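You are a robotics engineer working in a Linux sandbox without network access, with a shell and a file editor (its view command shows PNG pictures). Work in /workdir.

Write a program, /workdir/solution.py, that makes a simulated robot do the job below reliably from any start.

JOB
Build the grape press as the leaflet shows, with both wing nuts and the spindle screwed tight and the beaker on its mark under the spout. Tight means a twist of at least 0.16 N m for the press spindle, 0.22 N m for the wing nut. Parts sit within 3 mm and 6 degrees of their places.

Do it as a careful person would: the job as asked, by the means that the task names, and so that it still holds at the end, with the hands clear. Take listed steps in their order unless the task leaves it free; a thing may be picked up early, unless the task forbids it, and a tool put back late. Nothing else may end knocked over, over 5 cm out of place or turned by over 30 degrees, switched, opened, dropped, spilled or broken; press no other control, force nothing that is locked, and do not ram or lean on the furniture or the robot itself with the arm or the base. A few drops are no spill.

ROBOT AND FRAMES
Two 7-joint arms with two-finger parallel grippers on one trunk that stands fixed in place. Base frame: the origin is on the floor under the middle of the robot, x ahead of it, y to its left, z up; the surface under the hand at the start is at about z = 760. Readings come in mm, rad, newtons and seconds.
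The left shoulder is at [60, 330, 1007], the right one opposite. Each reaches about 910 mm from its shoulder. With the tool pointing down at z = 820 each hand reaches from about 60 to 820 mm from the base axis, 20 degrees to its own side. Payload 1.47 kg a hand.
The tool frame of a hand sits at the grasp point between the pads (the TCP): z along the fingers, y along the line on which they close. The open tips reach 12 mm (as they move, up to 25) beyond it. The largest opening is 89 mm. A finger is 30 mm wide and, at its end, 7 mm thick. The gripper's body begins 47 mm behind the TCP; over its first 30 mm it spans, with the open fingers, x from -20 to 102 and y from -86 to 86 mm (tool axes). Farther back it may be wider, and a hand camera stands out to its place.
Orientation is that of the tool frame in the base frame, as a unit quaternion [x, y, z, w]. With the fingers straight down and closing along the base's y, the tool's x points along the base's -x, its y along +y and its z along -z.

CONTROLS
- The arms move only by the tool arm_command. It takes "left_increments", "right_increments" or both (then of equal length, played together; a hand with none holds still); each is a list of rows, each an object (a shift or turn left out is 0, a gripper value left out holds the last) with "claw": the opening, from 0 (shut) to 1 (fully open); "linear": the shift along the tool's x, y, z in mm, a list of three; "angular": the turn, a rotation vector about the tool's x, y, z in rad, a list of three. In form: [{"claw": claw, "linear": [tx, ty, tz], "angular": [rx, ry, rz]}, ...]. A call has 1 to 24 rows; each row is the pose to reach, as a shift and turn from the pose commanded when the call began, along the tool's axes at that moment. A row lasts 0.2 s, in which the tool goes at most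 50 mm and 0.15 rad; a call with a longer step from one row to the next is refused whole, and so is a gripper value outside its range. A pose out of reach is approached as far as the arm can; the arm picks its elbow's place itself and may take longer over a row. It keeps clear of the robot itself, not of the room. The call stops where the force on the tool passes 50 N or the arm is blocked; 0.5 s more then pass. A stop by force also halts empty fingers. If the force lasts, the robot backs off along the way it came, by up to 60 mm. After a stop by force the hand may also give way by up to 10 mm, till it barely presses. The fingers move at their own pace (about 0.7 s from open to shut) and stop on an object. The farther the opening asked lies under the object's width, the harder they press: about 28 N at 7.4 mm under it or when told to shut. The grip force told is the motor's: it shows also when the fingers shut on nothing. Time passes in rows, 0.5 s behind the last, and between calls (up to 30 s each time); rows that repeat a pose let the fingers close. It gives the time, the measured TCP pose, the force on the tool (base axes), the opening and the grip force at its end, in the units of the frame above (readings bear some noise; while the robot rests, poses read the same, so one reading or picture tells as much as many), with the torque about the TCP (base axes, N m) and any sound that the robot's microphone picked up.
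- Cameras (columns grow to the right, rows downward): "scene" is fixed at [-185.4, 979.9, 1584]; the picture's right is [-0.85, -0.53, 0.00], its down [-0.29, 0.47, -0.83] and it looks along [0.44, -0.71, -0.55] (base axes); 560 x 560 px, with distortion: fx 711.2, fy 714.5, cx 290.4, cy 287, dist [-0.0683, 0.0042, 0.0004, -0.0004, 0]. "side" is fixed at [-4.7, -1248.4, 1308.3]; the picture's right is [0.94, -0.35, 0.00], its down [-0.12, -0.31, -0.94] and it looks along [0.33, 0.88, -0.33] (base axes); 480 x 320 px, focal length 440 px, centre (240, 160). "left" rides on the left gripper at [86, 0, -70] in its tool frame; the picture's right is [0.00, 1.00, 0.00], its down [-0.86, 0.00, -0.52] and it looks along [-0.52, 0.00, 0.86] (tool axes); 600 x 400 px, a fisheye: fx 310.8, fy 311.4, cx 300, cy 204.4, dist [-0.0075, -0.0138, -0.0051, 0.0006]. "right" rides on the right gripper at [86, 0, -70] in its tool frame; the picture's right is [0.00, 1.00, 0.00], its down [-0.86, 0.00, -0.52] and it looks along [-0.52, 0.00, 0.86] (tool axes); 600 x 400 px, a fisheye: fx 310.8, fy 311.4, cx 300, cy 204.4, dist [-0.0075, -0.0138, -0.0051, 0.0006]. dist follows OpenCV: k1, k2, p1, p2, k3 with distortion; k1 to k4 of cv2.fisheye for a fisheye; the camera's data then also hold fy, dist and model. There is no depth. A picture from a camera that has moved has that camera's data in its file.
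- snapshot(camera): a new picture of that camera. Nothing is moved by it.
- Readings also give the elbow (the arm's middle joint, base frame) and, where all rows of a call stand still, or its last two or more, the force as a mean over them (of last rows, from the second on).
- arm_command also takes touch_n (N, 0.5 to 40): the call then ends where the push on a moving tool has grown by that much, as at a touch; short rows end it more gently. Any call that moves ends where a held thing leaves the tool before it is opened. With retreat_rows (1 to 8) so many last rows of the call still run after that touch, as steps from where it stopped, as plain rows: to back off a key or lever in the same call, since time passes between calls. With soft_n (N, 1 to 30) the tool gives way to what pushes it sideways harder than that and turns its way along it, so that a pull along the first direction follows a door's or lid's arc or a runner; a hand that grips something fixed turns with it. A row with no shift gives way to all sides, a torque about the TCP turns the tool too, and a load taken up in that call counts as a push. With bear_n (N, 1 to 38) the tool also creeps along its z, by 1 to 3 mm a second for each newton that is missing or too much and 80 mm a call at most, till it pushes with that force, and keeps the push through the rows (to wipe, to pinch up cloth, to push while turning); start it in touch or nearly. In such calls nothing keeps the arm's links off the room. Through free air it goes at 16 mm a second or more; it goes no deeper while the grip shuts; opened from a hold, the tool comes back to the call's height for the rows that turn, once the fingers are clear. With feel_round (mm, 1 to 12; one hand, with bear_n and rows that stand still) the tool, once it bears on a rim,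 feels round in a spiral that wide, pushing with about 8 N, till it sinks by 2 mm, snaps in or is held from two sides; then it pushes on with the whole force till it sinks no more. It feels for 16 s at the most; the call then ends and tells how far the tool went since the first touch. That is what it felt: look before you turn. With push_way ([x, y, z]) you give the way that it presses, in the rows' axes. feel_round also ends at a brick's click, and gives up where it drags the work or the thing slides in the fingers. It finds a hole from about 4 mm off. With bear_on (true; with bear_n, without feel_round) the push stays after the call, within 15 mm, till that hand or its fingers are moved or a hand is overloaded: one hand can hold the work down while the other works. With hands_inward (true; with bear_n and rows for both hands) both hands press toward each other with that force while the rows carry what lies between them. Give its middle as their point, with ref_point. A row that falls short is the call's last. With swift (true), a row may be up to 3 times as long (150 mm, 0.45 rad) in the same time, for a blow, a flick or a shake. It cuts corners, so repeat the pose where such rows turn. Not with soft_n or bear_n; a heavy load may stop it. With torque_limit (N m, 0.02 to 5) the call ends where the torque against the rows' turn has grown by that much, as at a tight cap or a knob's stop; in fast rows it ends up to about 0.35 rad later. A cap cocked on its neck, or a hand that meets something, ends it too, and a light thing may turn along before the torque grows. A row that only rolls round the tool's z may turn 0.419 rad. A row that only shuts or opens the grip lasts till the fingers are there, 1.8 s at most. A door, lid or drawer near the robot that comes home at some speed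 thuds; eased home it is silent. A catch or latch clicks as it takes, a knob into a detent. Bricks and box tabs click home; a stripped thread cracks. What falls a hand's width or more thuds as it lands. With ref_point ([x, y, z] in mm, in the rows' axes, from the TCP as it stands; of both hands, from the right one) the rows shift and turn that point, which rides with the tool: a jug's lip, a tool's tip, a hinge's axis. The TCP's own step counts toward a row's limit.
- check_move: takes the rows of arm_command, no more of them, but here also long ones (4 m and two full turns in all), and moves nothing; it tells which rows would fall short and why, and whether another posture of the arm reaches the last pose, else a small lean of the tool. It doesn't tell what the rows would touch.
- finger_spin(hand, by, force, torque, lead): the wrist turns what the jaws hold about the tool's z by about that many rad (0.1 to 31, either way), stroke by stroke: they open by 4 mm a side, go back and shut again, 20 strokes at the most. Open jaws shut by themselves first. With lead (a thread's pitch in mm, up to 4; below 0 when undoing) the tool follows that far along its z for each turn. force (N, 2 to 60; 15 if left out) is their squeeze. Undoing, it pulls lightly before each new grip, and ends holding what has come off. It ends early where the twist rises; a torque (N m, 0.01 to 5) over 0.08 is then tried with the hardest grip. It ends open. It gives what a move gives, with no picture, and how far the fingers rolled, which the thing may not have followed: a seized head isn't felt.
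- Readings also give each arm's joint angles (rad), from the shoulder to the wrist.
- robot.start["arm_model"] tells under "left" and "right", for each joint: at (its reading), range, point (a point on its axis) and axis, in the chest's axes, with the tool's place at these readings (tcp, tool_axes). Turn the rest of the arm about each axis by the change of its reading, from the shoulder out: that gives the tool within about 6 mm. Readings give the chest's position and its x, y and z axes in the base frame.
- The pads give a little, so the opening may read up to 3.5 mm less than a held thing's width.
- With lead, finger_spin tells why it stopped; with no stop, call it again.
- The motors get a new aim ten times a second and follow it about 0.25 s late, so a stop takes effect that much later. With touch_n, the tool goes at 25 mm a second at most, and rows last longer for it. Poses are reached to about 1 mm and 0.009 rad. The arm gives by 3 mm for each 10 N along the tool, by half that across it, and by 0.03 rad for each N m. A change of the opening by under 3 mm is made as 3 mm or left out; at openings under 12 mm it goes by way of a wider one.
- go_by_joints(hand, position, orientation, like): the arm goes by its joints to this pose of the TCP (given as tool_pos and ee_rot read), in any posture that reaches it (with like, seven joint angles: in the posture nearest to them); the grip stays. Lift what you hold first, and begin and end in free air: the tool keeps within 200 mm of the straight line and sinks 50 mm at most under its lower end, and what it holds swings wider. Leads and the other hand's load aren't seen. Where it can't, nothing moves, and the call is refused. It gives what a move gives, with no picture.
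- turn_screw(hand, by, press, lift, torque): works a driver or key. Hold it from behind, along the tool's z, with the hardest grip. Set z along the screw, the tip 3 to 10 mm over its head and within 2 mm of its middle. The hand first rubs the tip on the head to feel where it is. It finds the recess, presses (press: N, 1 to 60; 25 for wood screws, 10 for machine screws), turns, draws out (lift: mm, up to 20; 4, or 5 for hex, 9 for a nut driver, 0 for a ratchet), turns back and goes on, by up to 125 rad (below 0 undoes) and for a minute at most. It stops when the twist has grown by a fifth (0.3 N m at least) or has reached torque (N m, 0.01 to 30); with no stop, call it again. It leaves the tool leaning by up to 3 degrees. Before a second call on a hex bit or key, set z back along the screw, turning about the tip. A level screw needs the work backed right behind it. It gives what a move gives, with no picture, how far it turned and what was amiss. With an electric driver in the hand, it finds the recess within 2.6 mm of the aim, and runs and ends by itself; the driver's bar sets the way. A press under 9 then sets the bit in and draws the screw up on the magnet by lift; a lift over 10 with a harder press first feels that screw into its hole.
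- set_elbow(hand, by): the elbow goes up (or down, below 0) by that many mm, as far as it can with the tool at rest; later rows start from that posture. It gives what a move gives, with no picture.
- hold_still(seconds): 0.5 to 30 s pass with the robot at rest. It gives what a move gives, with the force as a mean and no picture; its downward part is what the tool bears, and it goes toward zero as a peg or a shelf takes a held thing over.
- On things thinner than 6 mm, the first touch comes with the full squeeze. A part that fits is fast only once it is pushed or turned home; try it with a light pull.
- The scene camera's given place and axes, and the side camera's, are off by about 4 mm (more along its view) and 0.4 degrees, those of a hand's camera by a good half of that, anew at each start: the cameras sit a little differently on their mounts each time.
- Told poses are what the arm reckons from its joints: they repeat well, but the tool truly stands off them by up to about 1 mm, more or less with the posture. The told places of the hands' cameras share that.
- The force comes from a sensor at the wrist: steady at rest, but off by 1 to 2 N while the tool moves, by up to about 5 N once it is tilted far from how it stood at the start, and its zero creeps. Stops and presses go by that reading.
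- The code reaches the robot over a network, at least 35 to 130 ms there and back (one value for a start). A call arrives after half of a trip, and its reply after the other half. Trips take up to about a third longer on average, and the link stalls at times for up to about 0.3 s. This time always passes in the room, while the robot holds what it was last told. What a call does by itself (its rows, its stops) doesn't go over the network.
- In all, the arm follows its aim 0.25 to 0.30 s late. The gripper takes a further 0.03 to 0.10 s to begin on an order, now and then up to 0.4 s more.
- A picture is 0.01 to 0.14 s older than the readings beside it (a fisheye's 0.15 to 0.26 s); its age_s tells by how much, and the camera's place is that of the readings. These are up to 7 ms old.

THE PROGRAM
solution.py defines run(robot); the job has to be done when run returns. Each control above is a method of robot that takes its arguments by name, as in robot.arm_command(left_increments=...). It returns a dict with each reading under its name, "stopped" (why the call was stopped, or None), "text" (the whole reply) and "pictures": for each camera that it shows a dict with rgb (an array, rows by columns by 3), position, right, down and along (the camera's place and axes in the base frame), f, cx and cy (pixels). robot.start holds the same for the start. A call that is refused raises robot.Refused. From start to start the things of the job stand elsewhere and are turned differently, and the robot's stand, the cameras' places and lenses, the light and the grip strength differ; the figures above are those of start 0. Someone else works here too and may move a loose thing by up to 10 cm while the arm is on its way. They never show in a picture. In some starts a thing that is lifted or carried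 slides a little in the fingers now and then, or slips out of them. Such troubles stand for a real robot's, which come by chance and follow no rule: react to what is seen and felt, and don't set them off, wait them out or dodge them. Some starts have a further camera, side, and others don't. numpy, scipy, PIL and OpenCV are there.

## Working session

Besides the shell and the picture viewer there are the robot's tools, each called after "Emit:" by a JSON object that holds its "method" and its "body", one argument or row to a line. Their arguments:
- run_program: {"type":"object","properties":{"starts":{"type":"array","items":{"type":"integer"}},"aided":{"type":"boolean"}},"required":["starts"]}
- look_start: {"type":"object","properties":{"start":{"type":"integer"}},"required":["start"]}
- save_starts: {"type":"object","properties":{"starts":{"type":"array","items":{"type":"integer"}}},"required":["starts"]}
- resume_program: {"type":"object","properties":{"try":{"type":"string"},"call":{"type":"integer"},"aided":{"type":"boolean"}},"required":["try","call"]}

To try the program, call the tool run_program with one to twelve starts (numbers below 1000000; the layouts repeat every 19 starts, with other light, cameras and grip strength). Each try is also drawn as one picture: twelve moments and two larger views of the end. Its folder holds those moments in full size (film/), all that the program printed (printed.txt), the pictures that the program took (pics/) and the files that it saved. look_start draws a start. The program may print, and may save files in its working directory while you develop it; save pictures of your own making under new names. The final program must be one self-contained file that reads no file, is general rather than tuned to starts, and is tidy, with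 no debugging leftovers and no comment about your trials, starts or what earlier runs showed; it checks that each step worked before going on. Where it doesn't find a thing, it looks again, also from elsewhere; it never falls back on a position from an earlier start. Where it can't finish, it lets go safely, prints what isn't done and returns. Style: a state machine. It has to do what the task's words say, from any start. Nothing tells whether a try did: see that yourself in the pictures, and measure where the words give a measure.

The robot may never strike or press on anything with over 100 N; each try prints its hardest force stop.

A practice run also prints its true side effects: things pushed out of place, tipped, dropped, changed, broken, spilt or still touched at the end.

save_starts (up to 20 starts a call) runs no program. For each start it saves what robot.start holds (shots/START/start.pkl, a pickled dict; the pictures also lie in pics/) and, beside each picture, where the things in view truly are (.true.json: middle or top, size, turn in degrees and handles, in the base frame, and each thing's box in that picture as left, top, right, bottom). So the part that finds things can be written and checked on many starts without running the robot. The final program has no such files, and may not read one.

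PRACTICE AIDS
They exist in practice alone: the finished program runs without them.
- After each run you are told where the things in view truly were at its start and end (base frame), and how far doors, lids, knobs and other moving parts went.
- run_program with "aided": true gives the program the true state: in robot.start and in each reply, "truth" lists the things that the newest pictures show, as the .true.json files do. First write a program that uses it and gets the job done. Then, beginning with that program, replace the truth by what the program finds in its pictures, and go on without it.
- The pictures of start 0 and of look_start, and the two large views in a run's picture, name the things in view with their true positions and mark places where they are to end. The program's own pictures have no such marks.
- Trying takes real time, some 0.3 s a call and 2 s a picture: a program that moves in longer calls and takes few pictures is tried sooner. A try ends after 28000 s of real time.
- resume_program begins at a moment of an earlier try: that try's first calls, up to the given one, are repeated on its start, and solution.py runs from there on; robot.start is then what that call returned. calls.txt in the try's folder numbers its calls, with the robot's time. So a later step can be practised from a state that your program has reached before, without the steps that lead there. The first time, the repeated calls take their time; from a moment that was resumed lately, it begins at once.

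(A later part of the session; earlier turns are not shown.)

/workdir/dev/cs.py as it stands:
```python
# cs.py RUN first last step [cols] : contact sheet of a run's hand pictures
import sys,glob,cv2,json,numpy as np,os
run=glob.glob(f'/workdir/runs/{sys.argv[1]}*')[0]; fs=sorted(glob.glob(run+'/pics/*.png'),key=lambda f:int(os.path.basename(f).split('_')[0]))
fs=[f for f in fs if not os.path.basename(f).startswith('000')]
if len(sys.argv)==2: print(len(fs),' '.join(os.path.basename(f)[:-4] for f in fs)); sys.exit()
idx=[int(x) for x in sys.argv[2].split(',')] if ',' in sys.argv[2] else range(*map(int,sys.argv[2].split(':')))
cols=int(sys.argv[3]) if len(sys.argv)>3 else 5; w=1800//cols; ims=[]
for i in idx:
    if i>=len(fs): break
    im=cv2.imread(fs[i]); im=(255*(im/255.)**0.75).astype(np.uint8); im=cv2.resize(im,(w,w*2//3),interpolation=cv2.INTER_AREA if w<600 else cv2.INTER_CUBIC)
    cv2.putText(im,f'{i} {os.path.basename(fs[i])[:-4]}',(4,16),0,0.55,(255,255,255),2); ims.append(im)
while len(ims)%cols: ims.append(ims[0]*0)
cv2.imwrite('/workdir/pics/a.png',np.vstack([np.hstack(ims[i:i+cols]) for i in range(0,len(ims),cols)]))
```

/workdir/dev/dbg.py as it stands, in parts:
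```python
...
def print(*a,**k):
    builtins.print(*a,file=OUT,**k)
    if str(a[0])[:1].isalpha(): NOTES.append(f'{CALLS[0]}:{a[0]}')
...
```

Emit:
{"method": "run_program", "body": {
  "starts": [161,166,167,168,169,171,172,173,174,175,176,180]
}}

```text
start 161: the program ran to its end; ended at 1481 s after 835 calls; force stops 0; side effects: none; picture: runs/044_start161/film.png
truly, at the start (base frame, mm): grape press base middle [423.0, -70.0, 862.0], turned -90.0 degrees; oak stave middle [273.0, 326.0, 808.0], turned -90.0 degrees; oak stave middle [273.0, 274.0, 808.0], turned -90.0 degrees; oak stave middle [273.0, 222.0, 808.0], turned -90.0 degrees; oak stave middle [273.0, 170.0, 808.0], turned -90.0 degrees; oak stave middle [273.0, 118.0, 808.0], turned -90.0 degrees; oak stave middle [328.0, 326.0, 808.0], turned -90.0 degrees; oak stave middle [328.0, 274.0, 808.0], turned -90.0 degrees; oak stave middle [328.0, 222.0, 808.0], turned -90.0 degrees; oak stave middle [328.0, 170.0, 808.0], turned -90.0 degrees; oak stave middle [328.0, 118.0, 808.0], turned -90.0 degrees; pressing plunger middle [513.0, 277.0, 808.0], turned 102.0 degrees; press yoke middle [388.0, 222.0, 779.0], turned -90.0 degrees; lower hoop middle [276.0, -329.0, 778.0], turned 70.0 degrees; top ring middle [486.0, -337.0, 779.0], turned -89.0 degrees; juice beaker middle [476.0, -493.0, 790.0], turned -177.0 degrees
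truly, at the end (base frame, mm): grape press base middle [423.0, -71.0, 862.0], turned -90.0 degrees; oak stave middle [398.0, -71.0, 856.0], turned 90.0 degrees; oak stave middle [408.0, -37.0, 856.0], turned -126.0 degrees; oak stave middle [436.0, -17.0, 856.0], turned 19.0 degrees; oak stave middle [471.0, -17.0, 856.0], turned -18.0 degrees; oak stave middle [499.0, -37.0, 856.0], turned -54.0 degrees; oak stave middle [408.0, -103.0, 856.0], turned 126.0 degrees; oak stave middle [437.0, -124.0, 856.0], turned 162.0 degrees; oak stave middle [471.0, -124.0, 856.0], turned 18.0 degrees; oak stave middle [499.0, -103.0, 856.0], turned 54.0 degrees; oak stave middle [510.0, -71.0, 856.0], turned -90.0 degrees; pressing plunger middle [453.0, -71.0, 872.0], turned 102.0 degrees; press yoke middle [454.0, -71.0, 941.0], turned -91.0 degrees; lower hoop middle [454.0, -70.0, 842.0], turned 0.0 degrees; top ring middle [453.0, -71.0, 887.0], turned -180.0 degrees; juice beaker middle [336.0, -69.0, 790.0], turned 41.0 degrees
The grape press is built.

start 166: the program ran to its end; ended at 1252 s after 731 calls; force stops 0; side effects: none; picture: runs/044_start166/film.png
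truly, at the start (base frame, mm): grape press base middle [416.0, -80.0, 862.0], turned -87.0 degrees; oak stave middle [278.0, 324.0, 808.0], turned -90.0 degrees; oak stave middle [278.0, 272.0, 808.0], turned -90.0 degrees; oak stave middle [278.0, 220.0, 808.0], turned -90.0 degrees; oak stave middle [278.0, 168.0, 808.0], turned -90.0 degrees; oak stave middle [278.0, 116.0, 808.0], turned -90.0 degrees; oak stave middle [333.0, 324.0, 808.0], turned -90.0 degrees; oak stave middle [333.0, 272.0, 808.0], turned -90.0 degrees; oak stave middle [333.0, 220.0, 808.0], turned -90.0 degrees; oak stave middle [333.0, 168.0, 808.0], turned -90.0 degrees; oak stave middle [333.0, 116.0, 808.0], turned -90.0 degrees; pressing plunger middle [491.0, 323.0, 808.0], turned -143.0 degrees; press yoke middle [393.0, 220.0, 779.0], turned -90.0 degrees; lower hoop middle [325.0, -322.0, 778.0], turned -90.0 degrees; top ring middle [481.0, -322.0, 779.0], turned -90.0 degrees; juice beaker middle [430.0, -510.0, 784.0], turned -171.0 degrees
truly, at the end (base frame, mm): grape press base middle [417.0, -80.0, 862.0], turned -87.0 degrees; oak stave middle [391.0, -81.0, 856.0], turned -87.0 degrees; oak stave middle [401.0, -48.0, 856.0], turned -123.0 degrees; oak stave middle [427.0, -26.0, 856.0], turned -159.0 degrees; oak stave middle [461.0, -24.0, 856.0], turned -15.0 degrees; oak stave middle [491.0, -43.0, 856.0], turned -51.0 degrees; oak stave middle [404.0, -113.0, 856.0], turned 129.0 degrees; oak stave middle [433.0, -132.0, 856.0], turned 165.0 degrees; oak stave middle [467.0, -130.0, 856.0], turned 21.0 degrees; oak stave middle [493.0, -109.0, 856.0], turned 57.0 degrees; oak stave middle [503.0, -75.0, 856.0], turned -87.0 degrees; pressing plunger middle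 [448.0, -78.0, 872.0], turned -143.0 degrees; press yoke middle [448.0, -78.0, 941.0], turned -87.0 degrees; lower hoop middle [447.0, -79.0, 842.0], turned -177.0 degrees; top ring middle [448.0, -79.0, 887.0], turned -178.0 degrees; juice beaker middle [330.0, -84.0, 790.0], turned -99.0 degrees
wing nut, align: it has left the fingers
The grape press is built.

start 167: the program ran to its end; ended at 1357 s after 746 calls; force stops 0; side effects: none; picture: runs/044_start167/film.png
truly, at the start (base frame, mm): grape press base middle [523.0, -123.0, 862.0], turned -82.0 degrees; oak stave middle [378.0, 274.0, 808.0], turned -90.0 degrees; oak stave middle [378.0, 222.0, 808.0], turned -90.0 degrees; oak stave middle [378.0, 170.0, 808.0], turned -90.0 degrees; oak stave middle [378.0, 118.0, 808.0], turned -90.0 degrees; oak stave middle [378.0, 66.0, 808.0], turned -90.0 degrees; oak stave middle [433.0, 274.0, 808.0], turned -90.0 degrees; oak stave middle [433.0, 222.0, 808.0], turned -90.0 degrees; oak stave middle [433.0, 170.0, 808.0], turned -90.0 degrees; oak stave middle [433.0, 118.0, 808.0], turned -90.0 degrees; oak stave middle [433.0, 66.0, 808.0], turned -90.0 degrees; pressing plunger middle [597.0, 271.0, 808.0], turned -94.0 degrees; press yoke middle [493.0, 170.0, 779.0], turned -90.0 degrees; lower hoop middle [425.0, -372.0, 778.0], turned -90.0 degrees; top ring middle [581.0, -372.0, 779.0], turned -90.0 degrees; juice beaker middle [539.0, -563.0, 783.0], turned 99.0 degrees
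truly, at the end (base frame, mm): grape press base middle [522.0, -123.0, 862.0], turned -82.0 degrees; oak stave middle [497.0, -127.0, 856.0], turned 98.0 degrees; oak stave middle [503.0, -92.0, 856.0], turned -118.0 degrees; oak stave middle [527.0, -69.0, 856.0], turned 26.0 degrees; oak stave middle [561.0, -64.0, 856.0], turned -10.0 degrees; oak stave middle [592.0, -80.0, 856.0], turned -46.0 degrees; oak stave middle [511.0, -157.0, 856.0], turned 134.0 degrees; oak stave middle [542.0, -174.0, 856.0], turned 170.0 degrees; oak stave middle [576.0, -169.0, 856.0], turned 26.0 degrees; oak stave middle [601.0, -145.0, 856.0], turned 62.0 degrees; oak stave middle [607.0, -111.0, 856.0], turned -82.0 degrees; pressing plunger middle [552.0, -119.0, 872.0], turned 157.0 degrees; press yoke middle [552.0, -120.0, 941.0], turned -82.0 degrees; lower hoop middle [552.0, -119.0, 842.0], turned 8.0 degrees; top ring middle [553.0, -120.0, 887.0], turned 7.0 degrees; juice beaker middle [436.0, -134.0, 790.0], turned 171.0 degrees
The grape press is built.

start 168: the program ran to its end; ended at 1419 s after 771 calls; force stops 0; side effects: none; picture: runs/044_start168/film.png
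truly, at the start (base frame, mm): grape press base middle [418.0, -24.0, 862.0], turned -87.0 degrees; oak stave middle [274.0, 366.0, 808.0], turned -88.0 degrees; oak stave middle [276.0, 314.0, 808.0], turned -88.0 degrees; oak stave middle [278.0, 262.0, 808.0], turned -88.0 degrees; oak stave middle [280.0, 210.0, 808.0], turned -88.0 degrees; oak stave middle [282.0, 158.0, 808.0], turned -88.0 degrees; oak stave middle [329.0, 368.0, 808.0], turned -88.0 degrees; oak stave middle [331.0, 316.0, 808.0], turned -88.0 degrees; oak stave middle [333.0, 264.0, 808.0], turned -88.0 degrees; oak stave middle [335.0, 212.0, 808.0], turned -88.0 degrees; oak stave middle [337.0, 160.0, 808.0], turned -88.0 degrees; pressing plunger middle [495.0, 370.0, 808.0], turned 89.0 degrees; press yoke middle [393.0, 267.0, 779.0], turned -88.0 degrees; lower hoop middle [325.0, -272.0, 778.0], turned -90.0 degrees; top ring middle [481.0, -272.0, 779.0], turned -90.0 degrees; juice beaker middle [497.0, -469.0, 778.0], turned -42.0 degrees
truly, at the end (base frame, mm): grape press base middle [419.0, -25.0, 862.0], turned -87.0 degrees; oak stave middle [394.0, -27.0, 856.0], turned 93.0 degrees; oak stave middle [403.0, 7.0, 856.0], turned -123.0 degrees; oak stave middle [429.0, 28.0, 856.0], turned -159.0 degrees; oak stave middle [464.0, 30.0, 856.0], turned -15.0 degrees; oak stave middle [493.0, 11.0, 856.0], turned -52.0 degrees; oak stave middle [406.0, -59.0, 856.0], turned 129.0 degrees; oak stave middle [435.0, -78.0, 856.0], turned 165.0 degrees; oak stave middle [470.0, -76.0, 856.0], turned 21.0 degrees; oak stave middle [496.0, -54.0, 856.0], turned 57.0 degrees; oak stave middle [505.0, -21.0, 856.0], turned -87.0 degrees; pressing plunger middle [450.0, -24.0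, 872.0], turned 91.0 degrees; press yoke middle [450.0, -24.0, 941.0], turned -87.0 degrees; lower hoop middle [450.0, -24.0, 842.0], turned -177.0 degrees; top ring middle [450.0, -25.0, 887.0], turned -178.0 degrees; juice beaker middle [332.0, -29.0, 790.0], turned -130.0 degrees
wing nut, transport: the right arm was stopped on its way
spindle, approach: it is not where it was
The grape press is built.

start 169: the program ran to its end; ended at 1407 s after 804 calls; force stops 0; side effects: none; picture: runs/044_start169/film.png
truly, at the start (base frame, mm): grape press base middle [562.0, -112.0, 862.0], turned -90.0 degrees; oak stave middle [428.0, 274.0, 808.0], turned -90.0 degrees; oak stave middle [428.0, 222.0, 808.0], turned -90.0 degrees; oak stave middle [428.0, 170.0, 808.0], turned -90.0 degrees; oak stave middle [428.0, 118.0, 808.0], turned -90.0 degrees; oak stave middle [428.0, 66.0, 808.0], turned -90.0 degrees; oak stave middle [483.0, 274.0, 808.0], turned -90.0 degrees; oak stave middle [483.0, 222.0, 808.0], turned -90.0 degrees; oak stave middle [483.0, 170.0, 808.0], turned -90.0 degrees; oak stave middle [483.0, 118.0, 808.0], turned -90.0 degrees; oak stave middle [483.0, 66.0, 808.0], turned -90.0 degrees; pressing plunger middle [643.0, 240.0, 808.0], turned -90.0 degrees; press yoke middle [543.0, 170.0, 779.0], turned -90.0 degrees; lower hoop middle [459.0, -352.0, 778.0], turned 75.0 degrees; top ring middle [631.0, -372.0, 779.0], turned -90.0 degrees; juice beaker middle [621.0, -525.0, 790.0], turned 58.0 degrees
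truly, at the end (base frame, mm): grape press base middle [562.0, -113.0, 862.0], turned -89.0 degrees; oak stave middle [536.0, -114.0, 856.0], turned -90.0 degrees; oak stave middle [547.0, -80.0, 856.0], turned -125.0 degrees; oak stave middle [574.0, -60.0, 856.0], turned 19.0 degrees; oak stave middle [609.0, -59.0, 856.0], turned -17.0 degrees; oak stave middle [637.0, -79.0, 856.0], turned -53.0 degrees; oak stave middle [547.0, -146.0, 856.0], turned 126.0 degrees; oak stave middle [575.0, -166.0, 856.0], turned 163.0 degrees; oak stave middle [610.0, -165.0, 856.0], turned 19.0 degrees; oak stave middle [637.0, -145.0, 856.0], turned 55.0 degrees; oak stave middle [648.0, -112.0, 856.0], turned -90.0 degrees; pressing plunger middle [592.0, -115.0, 872.0], turned -87.0 degrees; press yoke middle [592.0, -112.0, 941.0], turned -89.0 degrees; lower hoop middle [593.0, -113.0, 842.0], turned -180.0 degrees; top ring middle [593.0, -114.0, 887.0], turned 179.0 degrees; juice beaker middle [474.0, -114.0, 790.0], turned -32.0 degrees
plunger, align: it has shifted in the fingers
wing nut, approach: it is not where it was
The grape press is built.

start 171: the program ran to its end; ended at 1600 s after 896 calls; force stops 0; side effects: none; picture: runs/044_start171/film.png
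truly, at the start (base frame, mm): grape press base middle [384.0, -22.0, 862.0], turned -97.0 degrees; oak stave middle [278.0, 374.0, 808.0], turned -90.0 degrees; oak stave middle [278.0, 322.0, 808.0], turned -90.0 degrees; oak stave middle [278.0, 270.0, 808.0], turned -90.0 degrees; oak stave middle [278.0, 218.0, 808.0], turned -90.0 degrees; oak stave middle [278.0, 166.0, 808.0], turned -90.0 degrees; oak stave middle [333.0, 374.0, 808.0], turned -90.0 degrees; oak stave middle [333.0, 322.0, 808.0], turned -90.0 degrees; oak stave middle [333.0, 270.0, 808.0], turned -90.0 degrees; oak stave middle [333.0, 218.0, 808.0], turned -90.0 degrees; oak stave middle [333.0, 166.0, 808.0], turned -90.0 degrees; pressing plunger middle [493.0, 340.0, 808.0], turned -90.0 degrees; press yoke middle [393.0, 270.0, 779.0], turned -90.0 degrees; lower hoop middle [325.0, -272.0, 778.0], turned -90.0 degrees; top ring middle [481.0, -272.0, 779.0], turned -90.0 degrees; juice beaker middle [488.0, -411.0, 790.0], turned -90.0 degrees
truly, at the end (base frame, mm): grape press base middle [383.0, -20.0, 862.0], turned -97.0 degrees; oak stave middle [357.0, -17.0, 856.0], turned 83.0 degrees; oak stave middle [372.0, 14.0, 856.0], turned -134.0 degrees; oak stave middle [402.0, 30.0, 856.0], turned -169.0 degrees; oak stave middle [437.0, 26.0, 856.0], turned -25.0 degrees; oak stave middle [462.0, 3.0, 856.0], turned -61.0 degrees; oak stave middle [363.0, -51.0, 856.0], turned 119.0 degrees; oak stave middle [389.0, -75.0, 856.0], turned 155.0 degrees; oak stave middle [423.0, -79.0, 856.0], turned 11.0 degrees; oak stave middle [453.0, -63.0, 856.0], turned 47.0 degrees; oak stave middle [469.0, -31.0, 856.0], turned -97.0 degrees; pressing plunger middle [412.0,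 -25.0, 872.0], turned -99.0 degrees; press yoke middle [413.0, -24.0, 941.0], turned -97.0 degrees; lower hoop middle [413.0, -24.0, 842.0], turned 173.0 degrees; top ring middle [413.0, -23.0, 887.0], turned 172.0 degrees; juice beaker middle [296.0, -9.0, 790.0], turned -129.0 degrees
top ring, approach: it is not where it was
wing nut, approach: it is not where it was
The grape press is built.

start 172: the program ran to its end; ended at 1684 s after 935 calls; force stops 0; side effects: none; picture: runs/044_start172/film.png
truly, at the start (base frame, mm): grape press base middle [466.0, -128.0, 862.0], turned -87.0 degrees; oak stave middle [330.0, 260.0, 808.0], turned -89.0 degrees; oak stave middle [331.0, 208.0, 808.0], turned -89.0 degrees; oak stave middle [332.0, 156.0, 808.0], turned -89.0 degrees; oak stave middle [333.0, 104.0, 808.0], turned -89.0 degrees; oak stave middle [334.0, 52.0, 808.0], turned -89.0 degrees; oak stave middle [385.0, 261.0, 808.0], turned -89.0 degrees; oak stave middle [386.0, 209.0, 808.0], turned -89.0 degrees; oak stave middle [387.0, 157.0, 808.0], turned -89.0 degrees; oak stave middle [388.0, 105.0, 808.0], turned -89.0 degrees; oak stave middle [389.0, 53.0, 808.0], turned -89.0 degrees; pressing plunger middle [567.0, 266.0, 808.0], turned 101.0 degrees; press yoke middle [447.0, 158.0, 779.0], turned -89.0 degrees; lower hoop middle [375.0, -372.0, 778.0], turned -90.0 degrees; top ring middle [531.0, -372.0, 779.0], turned -90.0 degrees; juice beaker middle [516.0, -524.0, 790.0], turned 158.0 degrees
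truly, at the end (base frame, mm): grape press base middle [467.0, -128.0, 862.0], turned -87.0 degrees; oak stave middle [441.0, -129.0, 856.0], turned 93.0 degrees; oak stave middle [450.0, -95.0, 856.0], turned -123.0 degrees; oak stave middle [476.0, -74.0, 856.0], turned 21.0 degrees; oak stave middle [511.0, -72.0, 856.0], turned -15.0 degrees; oak stave middle [539.0, -91.0, 856.0], turned -51.0 degrees; oak stave middle [453.0, -162.0, 856.0], turned 129.0 degrees; oak stave middle [482.0, -180.0, 856.0], turned 165.0 degrees; oak stave middle [517.0, -178.0, 856.0], turned 21.0 degrees; oak stave middle [544.0, -156.0, 856.0], turned -123.0 degrees; oak stave middle [553.0, -123.0, 856.0], turned -87.0 degrees; pressing plunger middle [497.0, -127.0, 872.0], turned 99.0 degrees; press yoke middle [497.0, -127.0, 941.0], turned -87.0 degrees; lower hoop middle [497.0, -127.0, 842.0], turned -177.0 degrees; top ring middle [498.0, -126.0, 887.0], turned 4.0 degrees; juice beaker middle [379.0, -132.0, 790.0], turned 73.0 degrees
stave, transport: the right arm was stopped on its way
stave, align: it has shifted in the fingers
top ring, transport: the right arm was stopped on its way
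spindle, approach: it is not where it was
spindle, transport: the right arm was stopped on its way
The grape press is built.

start 173: the program ran to its end; ended at 1335 s after 783 calls; force stops 0; side effects: none; picture: runs/044_start173/film.png
truly, at the start (base frame, mm): grape press base middle [416.0, -73.0, 862.0], turned -94.0 degrees; oak stave middle [278.0, 324.0, 808.0], turned -90.0 degrees; oak stave middle [278.0, 272.0, 808.0], turned -90.0 degrees; oak stave middle [278.0, 220.0, 808.0], turned -90.0 degrees; oak stave middle [278.0, 168.0, 808.0], turned -90.0 degrees; oak stave middle [278.0, 116.0, 808.0], turned -90.0 degrees; oak stave middle [333.0, 324.0, 808.0], turned -90.0 degrees; oak stave middle [333.0, 272.0, 808.0], turned -90.0 degrees; oak stave middle [333.0, 220.0, 808.0], turned -90.0 degrees; oak stave middle [333.0, 168.0, 808.0], turned -90.0 degrees; oak stave middle [333.0, 116.0, 808.0], turned -90.0 degrees; pressing plunger middle [489.0, 304.0, 808.0], turned 8.0 degrees; press yoke middle [393.0, 220.0, 779.0], turned -90.0 degrees; lower hoop middle [288.0, -306.0, 778.0], turned 162.0 degrees; top ring middle [481.0, -322.0, 779.0], turned -90.0 degrees; juice beaker middle [481.0, -504.0, 786.0], turned -122.0 degrees
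truly, at the end (base frame, mm): grape press base middle [416.0, -73.0, 862.0], turned -94.0 degrees; oak stave middle [390.0, -71.0, 856.0], turned 86.0 degrees; oak stave middle [403.0, -39.0, 856.0], turned -130.0 degrees; oak stave middle [433.0, -20.0, 856.0], turned -166.0 degrees; oak stave middle [467.0, -23.0, 856.0], turned -22.0 degrees; oak stave middle [494.0, -45.0, 856.0], turned -58.0 degrees; oak stave middle [399.0, -104.0, 856.0], turned 122.0 degrees; oak stave middle [426.0, -127.0, 856.0], turned 158.0 degrees; oak stave middle [459.0, -129.0, 856.0], turned 14.0 degrees; oak stave middle [489.0, -111.0, 856.0], turned 50.0 degrees; oak stave middle [502.0, -78.0, 856.0], turned -94.0 degrees; pressing plunger middle [446.0, -76.0, 872.0], turned 7.0 degrees; press yoke middle [446.0, -75.0, 941.0], turned -94.0 degrees; lower hoop middle [446.0, -74.0, 842.0], turned 176.0 degrees; top ring middle [446.0, -76.0, 887.0], turned 175.0 degrees; juice beaker middle [329.0, -66.0, 790.0], turned -58.0 degrees
lower hoop, approach: the left arm was stopped on its way
lower hoop, transport: the right arm was stopped on its way
wing nut, transport: the right arm was stopped on its way
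The grape press is built.

start 174: the program ran to its end; ended at 1378 s after 817 calls; force stops 0; side effects: none; picture: runs/044_start174/film.png
truly, at the start (base frame, mm): grape press base middle [400.0, -132.0, 862.0], turned -91.0 degrees; oak stave middle [286.0, 276.0, 808.0], turned -92.0 degrees; oak stave middle [284.0, 224.0, 808.0], turned -92.0 degrees; oak stave middle [282.0, 172.0, 808.0], turned -92.0 degrees; oak stave middle [280.0, 120.0, 808.0], turned -92.0 degrees; oak stave middle [278.0, 68.0, 808.0], turned -92.0 degrees; oak stave middle [341.0, 273.0, 808.0], turned -92.0 degrees; oak stave middle [339.0, 221.0, 808.0], turned -92.0 degrees; oak stave middle [337.0, 170.0, 808.0], turned -92.0 degrees; oak stave middle [335.0, 118.0, 808.0], turned -92.0 degrees; oak stave middle [333.0, 66.0, 808.0], turned -92.0 degrees; pressing plunger middle [497.0, 248.0, 808.0], turned 169.0 degrees; press yoke middle [397.0, 167.0, 779.0], turned -92.0 degrees; lower hoop middle [287.0, -363.0, 778.0], turned 10.0 degrees; top ring middle [481.0, -377.0, 779.0], turned -91.0 degrees; juice beaker middle [477.0, -559.0, 785.0], turned 13.0 degrees
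truly, at the end (base frame, mm): grape press base middle [400.0, -132.0, 862.0], turned -91.0 degrees; oak stave middle [374.0, -132.0, 856.0], turned 89.0 degrees; oak stave middle [386.0, -99.0, 856.0], turned 53.0 degrees; oak stave middle [414.0, -79.0, 856.0], turned -163.0 degrees; oak stave middle [449.0, -80.0, 856.0], turned -19.0 degrees; oak stave middle [476.0, -100.0, 856.0], turned -55.0 degrees; oak stave middle [385.0, -165.0, 856.0], turned 125.0 degrees; oak stave middle [412.0, -186.0, 856.0], turned 161.0 degrees; oak stave middle [447.0, -187.0, 856.0], turned 17.0 degrees; oak stave middle [475.0, -166.0, 856.0], turned 53.0 degrees; oak stave middle [486.0, -133.0, 856.0], turned -91.0 degrees; pressing plunger middle [429.0, -135.0, 872.0], turned 175.0 degrees; press yoke middle [431.0, -133.0, 941.0], turned 89.0 degrees; lower hoop middle [430.0, -133.0, 842.0], turned -1.0 degrees; top ring middle [431.0, -134.0, 887.0], turned 178.0 degrees; juice beaker middle [313.0, -130.0, 790.0], turned 113.0 degrees
wing nut, transport: the right arm was stopped on its way
spindle, approach: it is not where it was
The grape press is built.

start 175: the program ran to its end; ended at 1436 s after 810 calls; force stops 0; side effects: none; picture: runs/044_start175/film.png
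truly, at the start (base frame, mm): grape press base middle [473.0, -171.0, 862.0], turned -90.0 degrees; oak stave middle [325.0, 219.0, 808.0], turned -90.0 degrees; oak stave middle [326.0, 167.0, 808.0], turned -90.0 degrees; oak stave middle [326.0, 115.0, 808.0], turned -90.0 degrees; oak stave middle [326.0, 63.0, 808.0], turned -90.0 degrees; oak stave middle [327.0, 11.0, 808.0], turned -90.0 degrees; oak stave middle [380.0, 219.0, 808.0], turned -90.0 degrees; oak stave middle [381.0, 167.0, 808.0], turned -90.0 degrees; oak stave middle [381.0, 115.0, 808.0], turned -90.0 degrees; oak stave middle [381.0, 63.0, 808.0], turned -90.0 degrees; oak stave middle [382.0, 11.0, 808.0], turned -90.0 degrees; pressing plunger middle [548.0, 149.0, 808.0], turned -25.0 degrees; press yoke middle [441.0, 116.0, 779.0], turned -90.0 degrees; lower hoop middle [323.0, -421.0, 778.0], turned -92.0 degrees; top ring middle [535.0, -394.0, 779.0], turned -166.0 degrees; juice beaker middle [539.0, -608.0, 784.0], turned -173.0 degrees
truly, at the end (base frame, mm): grape press base middle [473.0, -170.0, 862.0], turned -90.0 degrees; oak stave middle [447.0, -170.0, 856.0], turned 90.0 degrees; oak stave middle [458.0, -137.0, 856.0], turned -126.0 degrees; oak stave middle [486.0, -118.0, 856.0], turned 18.0 degrees; oak stave middle [521.0, -118.0, 856.0], turned -19.0 degrees; oak stave middle [549.0, -138.0, 856.0], turned -54.0 degrees; oak stave middle [458.0, -203.0, 856.0], turned 126.0 degrees; oak stave middle [486.0, -223.0, 856.0], turned 162.0 degrees; oak stave middle [520.0, -223.0, 856.0], turned 18.0 degrees; oak stave middle [549.0, -203.0, 856.0], turned 54.0 degrees; oak stave middle [559.0, -171.0, 856.0], turned -90.0 degrees; pressing plunger middle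 [503.0, -170.0, 872.0], turned -26.0 degrees; press yoke middle [503.0, -171.0, 941.0], turned -91.0 degrees; lower hoop middle [503.0, -170.0, 842.0], turned -1.0 degrees; top ring middle [503.0, -172.0, 887.0], turned 179.0 degrees; juice beaker middle [386.0, -169.0, 790.0], turned -124.0 degrees
wing nut, align: it has left the fingers
The grape press is built.

start 176: the program ran to its end; ended at 1436 s after 802 calls; force stops 0; side effects: none; picture: runs/044_start176/film.png
truly, at the start (base frame, mm): grape press base middle [489.0, -132.0, 862.0], turned -92.0 degrees; oak stave middle [382.0, 288.0, 808.0], turned -93.0 degrees; oak stave middle [380.0, 237.0, 808.0], turned -93.0 degrees; oak stave middle [377.0, 185.0, 808.0], turned -93.0 degrees; oak stave middle [375.0, 133.0, 808.0], turned -93.0 degrees; oak stave middle [372.0, 81.0, 808.0], turned -93.0 degrees; oak stave middle [437.0, 286.0, 808.0], turned -93.0 degrees; oak stave middle [435.0, 234.0, 808.0], turned -93.0 degrees; oak stave middle [432.0, 182.0, 808.0], turned -93.0 degrees; oak stave middle [429.0, 130.0, 808.0], turned -93.0 degrees; oak stave middle [427.0, 78.0, 808.0], turned -93.0 degrees; pressing plunger middle [593.0, 257.0, 808.0], turned 98.0 degrees; press yoke middle [492.0, 179.0, 779.0], turned -93.0 degrees; lower hoop middle [426.0, -381.0, 778.0], turned -89.0 degrees; top ring middle [582.0, -378.0, 779.0], turned -89.0 degrees; juice beaker middle [551.0, -563.0, 785.0], turned -28.0 degrees
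truly, at the end (base frame, mm): grape press base middle [489.0, -132.0, 862.0], turned -92.0 degrees; oak stave middle [464.0, -131.0, 856.0], turned 88.0 degrees; oak stave middle [476.0, -98.0, 856.0], turned -128.0 degrees; oak stave middle [504.0, -79.0, 856.0], turned 16.0 degrees; oak stave middle [539.0, -80.0, 856.0], turned -20.0 degrees; oak stave middle [565.0, -101.0, 856.0], turned -56.0 degrees; oak stave middle [473.0, -165.0, 856.0], turned 124.0 degrees; oak stave middle [500.0, -186.0, 856.0], turned 159.0 degrees; oak stave middle [534.0, -187.0, 856.0], turned 15.0 degrees; oak stave middle [563.0, -167.0, 856.0], turned -128.0 degrees; oak stave middle [575.0, -135.0, 856.0], turned -93.0 degrees; pressing plunger middle [519.0, -133.0, 872.0], turned 97.0 degrees; press yoke middle [519.0, -133.0, 941.0], turned 87.0 degrees; lower hoop middle [520.0, -133.0, 842.0], turned -2.0 degrees; top ring middle [520.0, -134.0, 887.0], turned 177.0 degrees; juice beaker middle [402.0, -128.0, 790.0], turned 14.0 degrees
stave, transport: the right arm was stopped on its way
spindle, approach: it is not where it was
beaker, transport: the right arm was stopped on its way
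The grape press is built.

start 180: the program ran to its end; ended at 1598 s after 924 calls; force stops 0; side effects: none; picture: runs/044_start180/film.png
truly, at the start (base frame, mm): grape press base middle [423.0, -70.0, 862.0], turned -90.0 degrees; oak stave middle [272.0, 326.0, 808.0], turned -90.0 degrees; oak stave middle [273.0, 274.0, 808.0], turned -90.0 degrees; oak stave middle [273.0, 222.0, 808.0], turned -90.0 degrees; oak stave middle [273.0, 170.0, 808.0], turned -90.0 degrees; oak stave middle [273.0, 118.0, 808.0], turned -90.0 degrees; oak stave middle [327.0, 326.0, 808.0], turned -90.0 degrees; oak stave middle [328.0, 274.0, 808.0], turned -90.0 degrees; oak stave middle [328.0, 222.0, 808.0], turned -90.0 degrees; oak stave middle [328.0, 170.0, 808.0], turned -90.0 degrees; oak stave middle [328.0, 118.0, 808.0], turned -90.0 degrees; pressing plunger middle [513.0, 277.0, 808.0], turned 102.0 degrees; press yoke middle [388.0, 222.0, 779.0], turned -90.0 degrees; lower hoop middle [276.0, -329.0, 778.0], turned 70.0 degrees; top ring middle [486.0, -337.0, 779.0], turned -89.0 degrees; juice beaker middle [476.0, -492.0, 790.0], turned -177.0 degrees
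truly, at the end (base frame, mm): grape press base middle [425.0, -69.0, 862.0], turned -90.0 degrees; oak stave middle [399.0, -69.0, 856.0], turned 90.0 degrees; oak stave middle [410.0, -36.0, 856.0], turned -126.0 degrees; oak stave middle [437.0, -16.0, 856.0], turned -162.0 degrees; oak stave middle [472.0, -16.0, 856.0], turned -18.0 degrees; oak stave middle [500.0, -36.0, 856.0], turned -54.0 degrees; oak stave middle [410.0, -102.0, 856.0], turned 126.0 degrees; oak stave middle [437.0, -122.0, 856.0], turned 162.0 degrees; oak stave middle [471.0, -122.0, 856.0], turned 18.0 degrees; oak stave middle [500.0, -102.0, 856.0], turned 54.0 degrees; oak stave middle [511.0, -69.0, 856.0], turned -90.0 degrees; pressing plunger middle [454.0, -69.0, 872.0], turned 115.0 degrees; press yoke middle [455.0, -69.0, 941.0], turned -90.0 degrees; lower hoop middle [456.0, -68.0, 842.0], turned -180.0 degrees; top ring middle [456.0, -68.0, 887.0], turned 0.0 degrees; juice beaker middle [336.0, -69.0, 790.0], turned 102.0 degrees
stave, align: it has shifted in the fingers
top ring, align: it has shifted in the fingers
beaker, approach: it is not where it was
The grape press is built.
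```

```bash
cd /workdir; cat > /tmp/m044.py <<'EOF'
import math,numpy as np
R={
161:([(398,-71),(408,-37),(436,-17),(471,-17),(499,-37),(408,-103),(437,-124),(471,-124),(499,-103),(510,-71)],(453,-71),(454,-71),(454,-70),(453,-71),(336,-69)),
166:([(391,-81),(401,-48),(427,-26),(461,-24),(491,-43),(404,-113),(433,-132),(467,-130),(493,-109),(503,-75)],(448,-78),(448,-78),(447,-79),(448,-79),(330,-84)),
167:([(497,-127),(503,-92),(527,-69),(561,-64),(592,-80),(511,-157),(542,-174),(576,-169),(601,-145),(607,-111)],(552,-119),(552,-120),(552,-119),(553,-120),(436,-134)),
168:([(394,-27),(403,7),(429,28),(464,30),(493,11),(406,-59),(435,-78),(470,-76),(496,-54),(505,-21)],(450,-24),(450,-24),(450,-24),(450,-25),(332,-29)),
169:([(536,-114),(547,-80),(574,-60),(609,-59),(637,-79),(547,-146),(575,-166),(610,-165),(637,-145),(648,-112)],(592,-115),(592,-112),(593,-113),(593,-114),(474,-114)),
171:([(357,-17),(372,14),(402,30),(437,26),(462,3),(363,-51),(389,-75),(423,-79),(453,-63),(469,-31)],(412,-25),(413,-24),(413,-24),(413,-23),(296,-9)),
172:([(441,-129),(450,-95),(476,-74),(511,-72),(539,-91),(453,-162),(482,-180),(517,-178),(544,-156),(553,-123)],(497,-127),(497,-127),(497,-127),(498,-126),(379,-132)),
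173:([(390,-71),(403,-39),(433,-20),(467,-23),(494,-45),(399,-104),(426,-127),(459,-129),(489,-111),(502,-78)],(446,-76),(446,-75),(446,-74),(446,-76),(329,-66)),
174:([(374,-132),(386,-99),(414,-79),(449,-80),(476,-100),(385,-165),(412,-186),(447,-187),(475,-166),(486,-133)],(429,-135),(431,-133),(430,-133),(431,-134),(313,-130)),
175:([(447,-170),(458,-137),(486,-118),(521,-118),(549,-138),(458,-203),(486,-223),(520,-223),(549,-203),(559,-171)],(503,-170),(503,-171),(503,-170),(503,-172),(386,-169)),
176:([(464,-131),(476,-98),(504,-79),(539,-80),(565,-101),(473,-165),(500,-186),(534,-187),(563,-167),(575,-135)],(519,-133),(519,-133),(520,-133),(520,-134),(402,-128)),
180:([(399,-69),(410,-36),(437,-16),(472,-16),(500,-36),(410,-102),(437,-122),(471,-122),(500,-102),(511,-69)],(454,-69),(455,-69),(456,-68),(456,-68),(336,-69)),
}
for s,(st,pl,yk,hp,rg,bk) in R.items():
    st=np.array(st,float); c=st.mean(0); ang=np.radians([180,144,108,72,36,-144,-108,-72,-36,0])
    z=((st-c)@(1,1j)*np.exp(-1j*ang)).mean(); a=np.angle(z); u=np.array([math.cos(a),math.sin(a)])
    w=np.abs((st-c)@(1,1j)-56*np.exp(1j*(ang+a))).max()
    print(s,'yaw %.1f'%(np.degrees(a)-90),'staves %.1f'%w,*['%s %.1f'%(n,math.dist(p,c)) for n,p in (('plunger',pl),('yoke',yk),('hoop',hp),('ring',rg))],'beaker %.1f'%math.dist(bk,c-118*u))
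EOF
python3 /tmp/m044.py
python3 - <<'EOF'
import cv2,glob,numpy as np
ims=[]
for r in sorted(glob.glob('/workdir/runs/044_*')):
    f=sorted(glob.glob(r+'/film/*.png'))[-1]; im=cv2.imread(f); im=cv2.resize(im,(450,450*im.shape[0]//im.shape[1]),interpolation=cv2.INTER_AREA)
    im=cv2.copyMakeBorder(im,0,max(0,450-im.shape[0]),0,0,cv2.BORDER_CONSTANT)[:450]
    cv2.putText(im,r[-3:],(4,20),0,0.7,(255,255,255),2); ims.append(im)
cv2.imwrite('/workdir/pics/ends.png',np.vstack([np.hstack(ims[i:i+4]) for i in range(0,12,4)]))
ims=[]
import os
for r in sorted(glob.glob('/workdir/runs/044_*')):
    fs=sorted(glob.glob(r+'/pics/*.png'),key=lambda f:int(os.path.basename(f).split('_')[0]))
    im=cv2.imread(fs[-1]); im=(255*(im/255.)**0.75).astype(np.uint8)
    cv2.putText(im,r[-3:],(4,20),0,0.7,(255,255,255),2); ims.append(im)
cv2.imwrite('/workdir/pics/last.png',np.vstack([np.hstack(ims[i:i+3]) for i in range(0,12,3)]))
EOF
python3 dev/cs.py 044_start173; sed -n 235,300p runs/044_start173/calls.txt | tr '\n' ';'
```

```text
161 yaw -89.9 staves 0.8 plunger 0.9 yoke 0.7 hoop 0.5 ring 0.9 beaker 1.6
166 yaw -87.0 staves 1.1 plunger 0.9 yoke 0.9 hoop 0.9 ring 1.3 beaker 0.8
167 yaw -82.1 staves 0.9 plunger 0.4 yoke 1.2 hoop 0.4 ring 1.8 beaker 1.6
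168 yaw -87.0 staves 0.6 plunger 0.5 yoke 0.5 hoop 0.5 ring 1.2 beaker 1.2
169 yaw -89.4 staves 0.8 plunger 2.4 yoke 0.6 hoop 1.1 ring 1.7 beaker 0.1
171 yaw -97.3 staves 0.9 plunger 1.0 yoke 0.4 hoop 0.4 ring 1.3 beaker 0.4
172 yaw -86.8 staves 1.1 plunger 1.1 yoke 1.1 hoop 1.1 ring 1.4 beaker 0.7
173 yaw -94.0 staves 0.8 plunger 1.3 yoke 0.4 hoop 0.7 ring 1.3 beaker 0.8
174 yaw -90.8 staves 0.8 plunger 2.7 yoke 0.7 hoop 0.5 ring 1.4 beaker 1.1
175 yaw -90.3 staves 1.0 plunger 0.5 yoke 0.7 hoop 0.5 ring 1.6 beaker 1.1
176 yaw -92.1 staves 1.0 plunger 0.3 yoke 0.3 hoop 0.7 ring 1.3 beaker 0.9
180 yaw -90.1 staves 1.0 plunger 0.7 yoke 0.3 hoop 1.6 ring 1.6 beaker 0.7
99 007_right 011_right 019_left 023_left 026_left 030_left 038_right 041_right 045_right 049_right 052_right 056_right 060_right 064_right 067_right 071_right 077_left 081_left 084_left 088_left 098_right 108_right 117_right 122_right 132_right 141_right 146_right 156_right 165_right 171_right 180_right 189_right 194_right 203_right 212_right 217_right 230_right 238_right 243_right 254_right 262_right 267_right 275_right 284_right 287_right 297_right 305_right 309_right 318_right 327_right 343_left 346_left 349_left 356_right 370_right 373_right 377_right 381_right 390_right 399_right 403_right 413_right 422_right 429_left 439_left 449_left 456_right 465_right 473_right 478_right 493_right 496_right 499_right 502_right 505_right 508_right 513_right 523_right 531_right 535_right 604_right 609_right 621_right 633_right 636_right 639_right 643_right 652_right 661_right 665_right 737_right 741_right 750_right 759_right 765_right 817_right 821_right 832_right 841_right
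235 395.7 s arm_command;236 396.8 s hold_still;237 396.9 s snapshot;238 397.9 s arm_command;239 401.9 s arm_command;240 402.7 s arm_command;241 405.2 s arm_command;242 406.6 s arm_command;243 408.0 s arm_command;244 409.1 s hold_still;245 409.1 s snapshot;246 413.4 s go_by_joints;247 414.4 s hold_still;248 414.5 s snapshot;249 416.2 s arm_command;250 417.1 s arm_command;251 419.4 s arm_command;252 420.4 s arm_command;253 422.1 s arm_command;254 427.5 s arm_command;255 432.3 s arm_command;256 433.4 s hold_still;257 433.4 s snapshot;258 434.5 s arm_command;259 438.4 s arm_command;260 439.2 s arm_command;261 441.7 s arm_command;262 443.2 s arm_command;263 445.3 s arm_command;264 446.4 s hold_still;265 446.5 s snapshot;266 453.0 s go_by_joints;267 454.1 s hold_still;268 454.1 s snapshot;269 455.9 s arm_command;270 456.7 s arm_command;271 459.1 s arm_command;272 460.1 s arm_command;273 461.7 s arm_command;274 467.1 s arm_command;275 469.8 s arm_command;276 470.8 s hold_still;277 470.9 s snapshot;278 471.9 s arm_command;279 475.9 s arm_command;280 476.7 s arm_command;281 479.2 s arm_command;282 480.6 s arm_command;283 482.2 s arm_command;284 483.2 s hold_still;285 483.3 s snapshot;286 488.0 s go_by_joints;287 490.8 s go_by_joints;288 493.7 s go_by_joints;289 496.0 s go_by_joints;290 498.2 s go_by_joints;291 499.8 s arm_command;292 500.9 s arm_command;293 503.0 s go_by_joints;294 505.9 s go_by_joints;295 508.8 s go_by_joints;296 511.6 s go_by_joints;297 513.4 s arm_command;298 514.5 s hold_still;299 514.6 s snapshot;300 517.7 s go_by_joints;
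```

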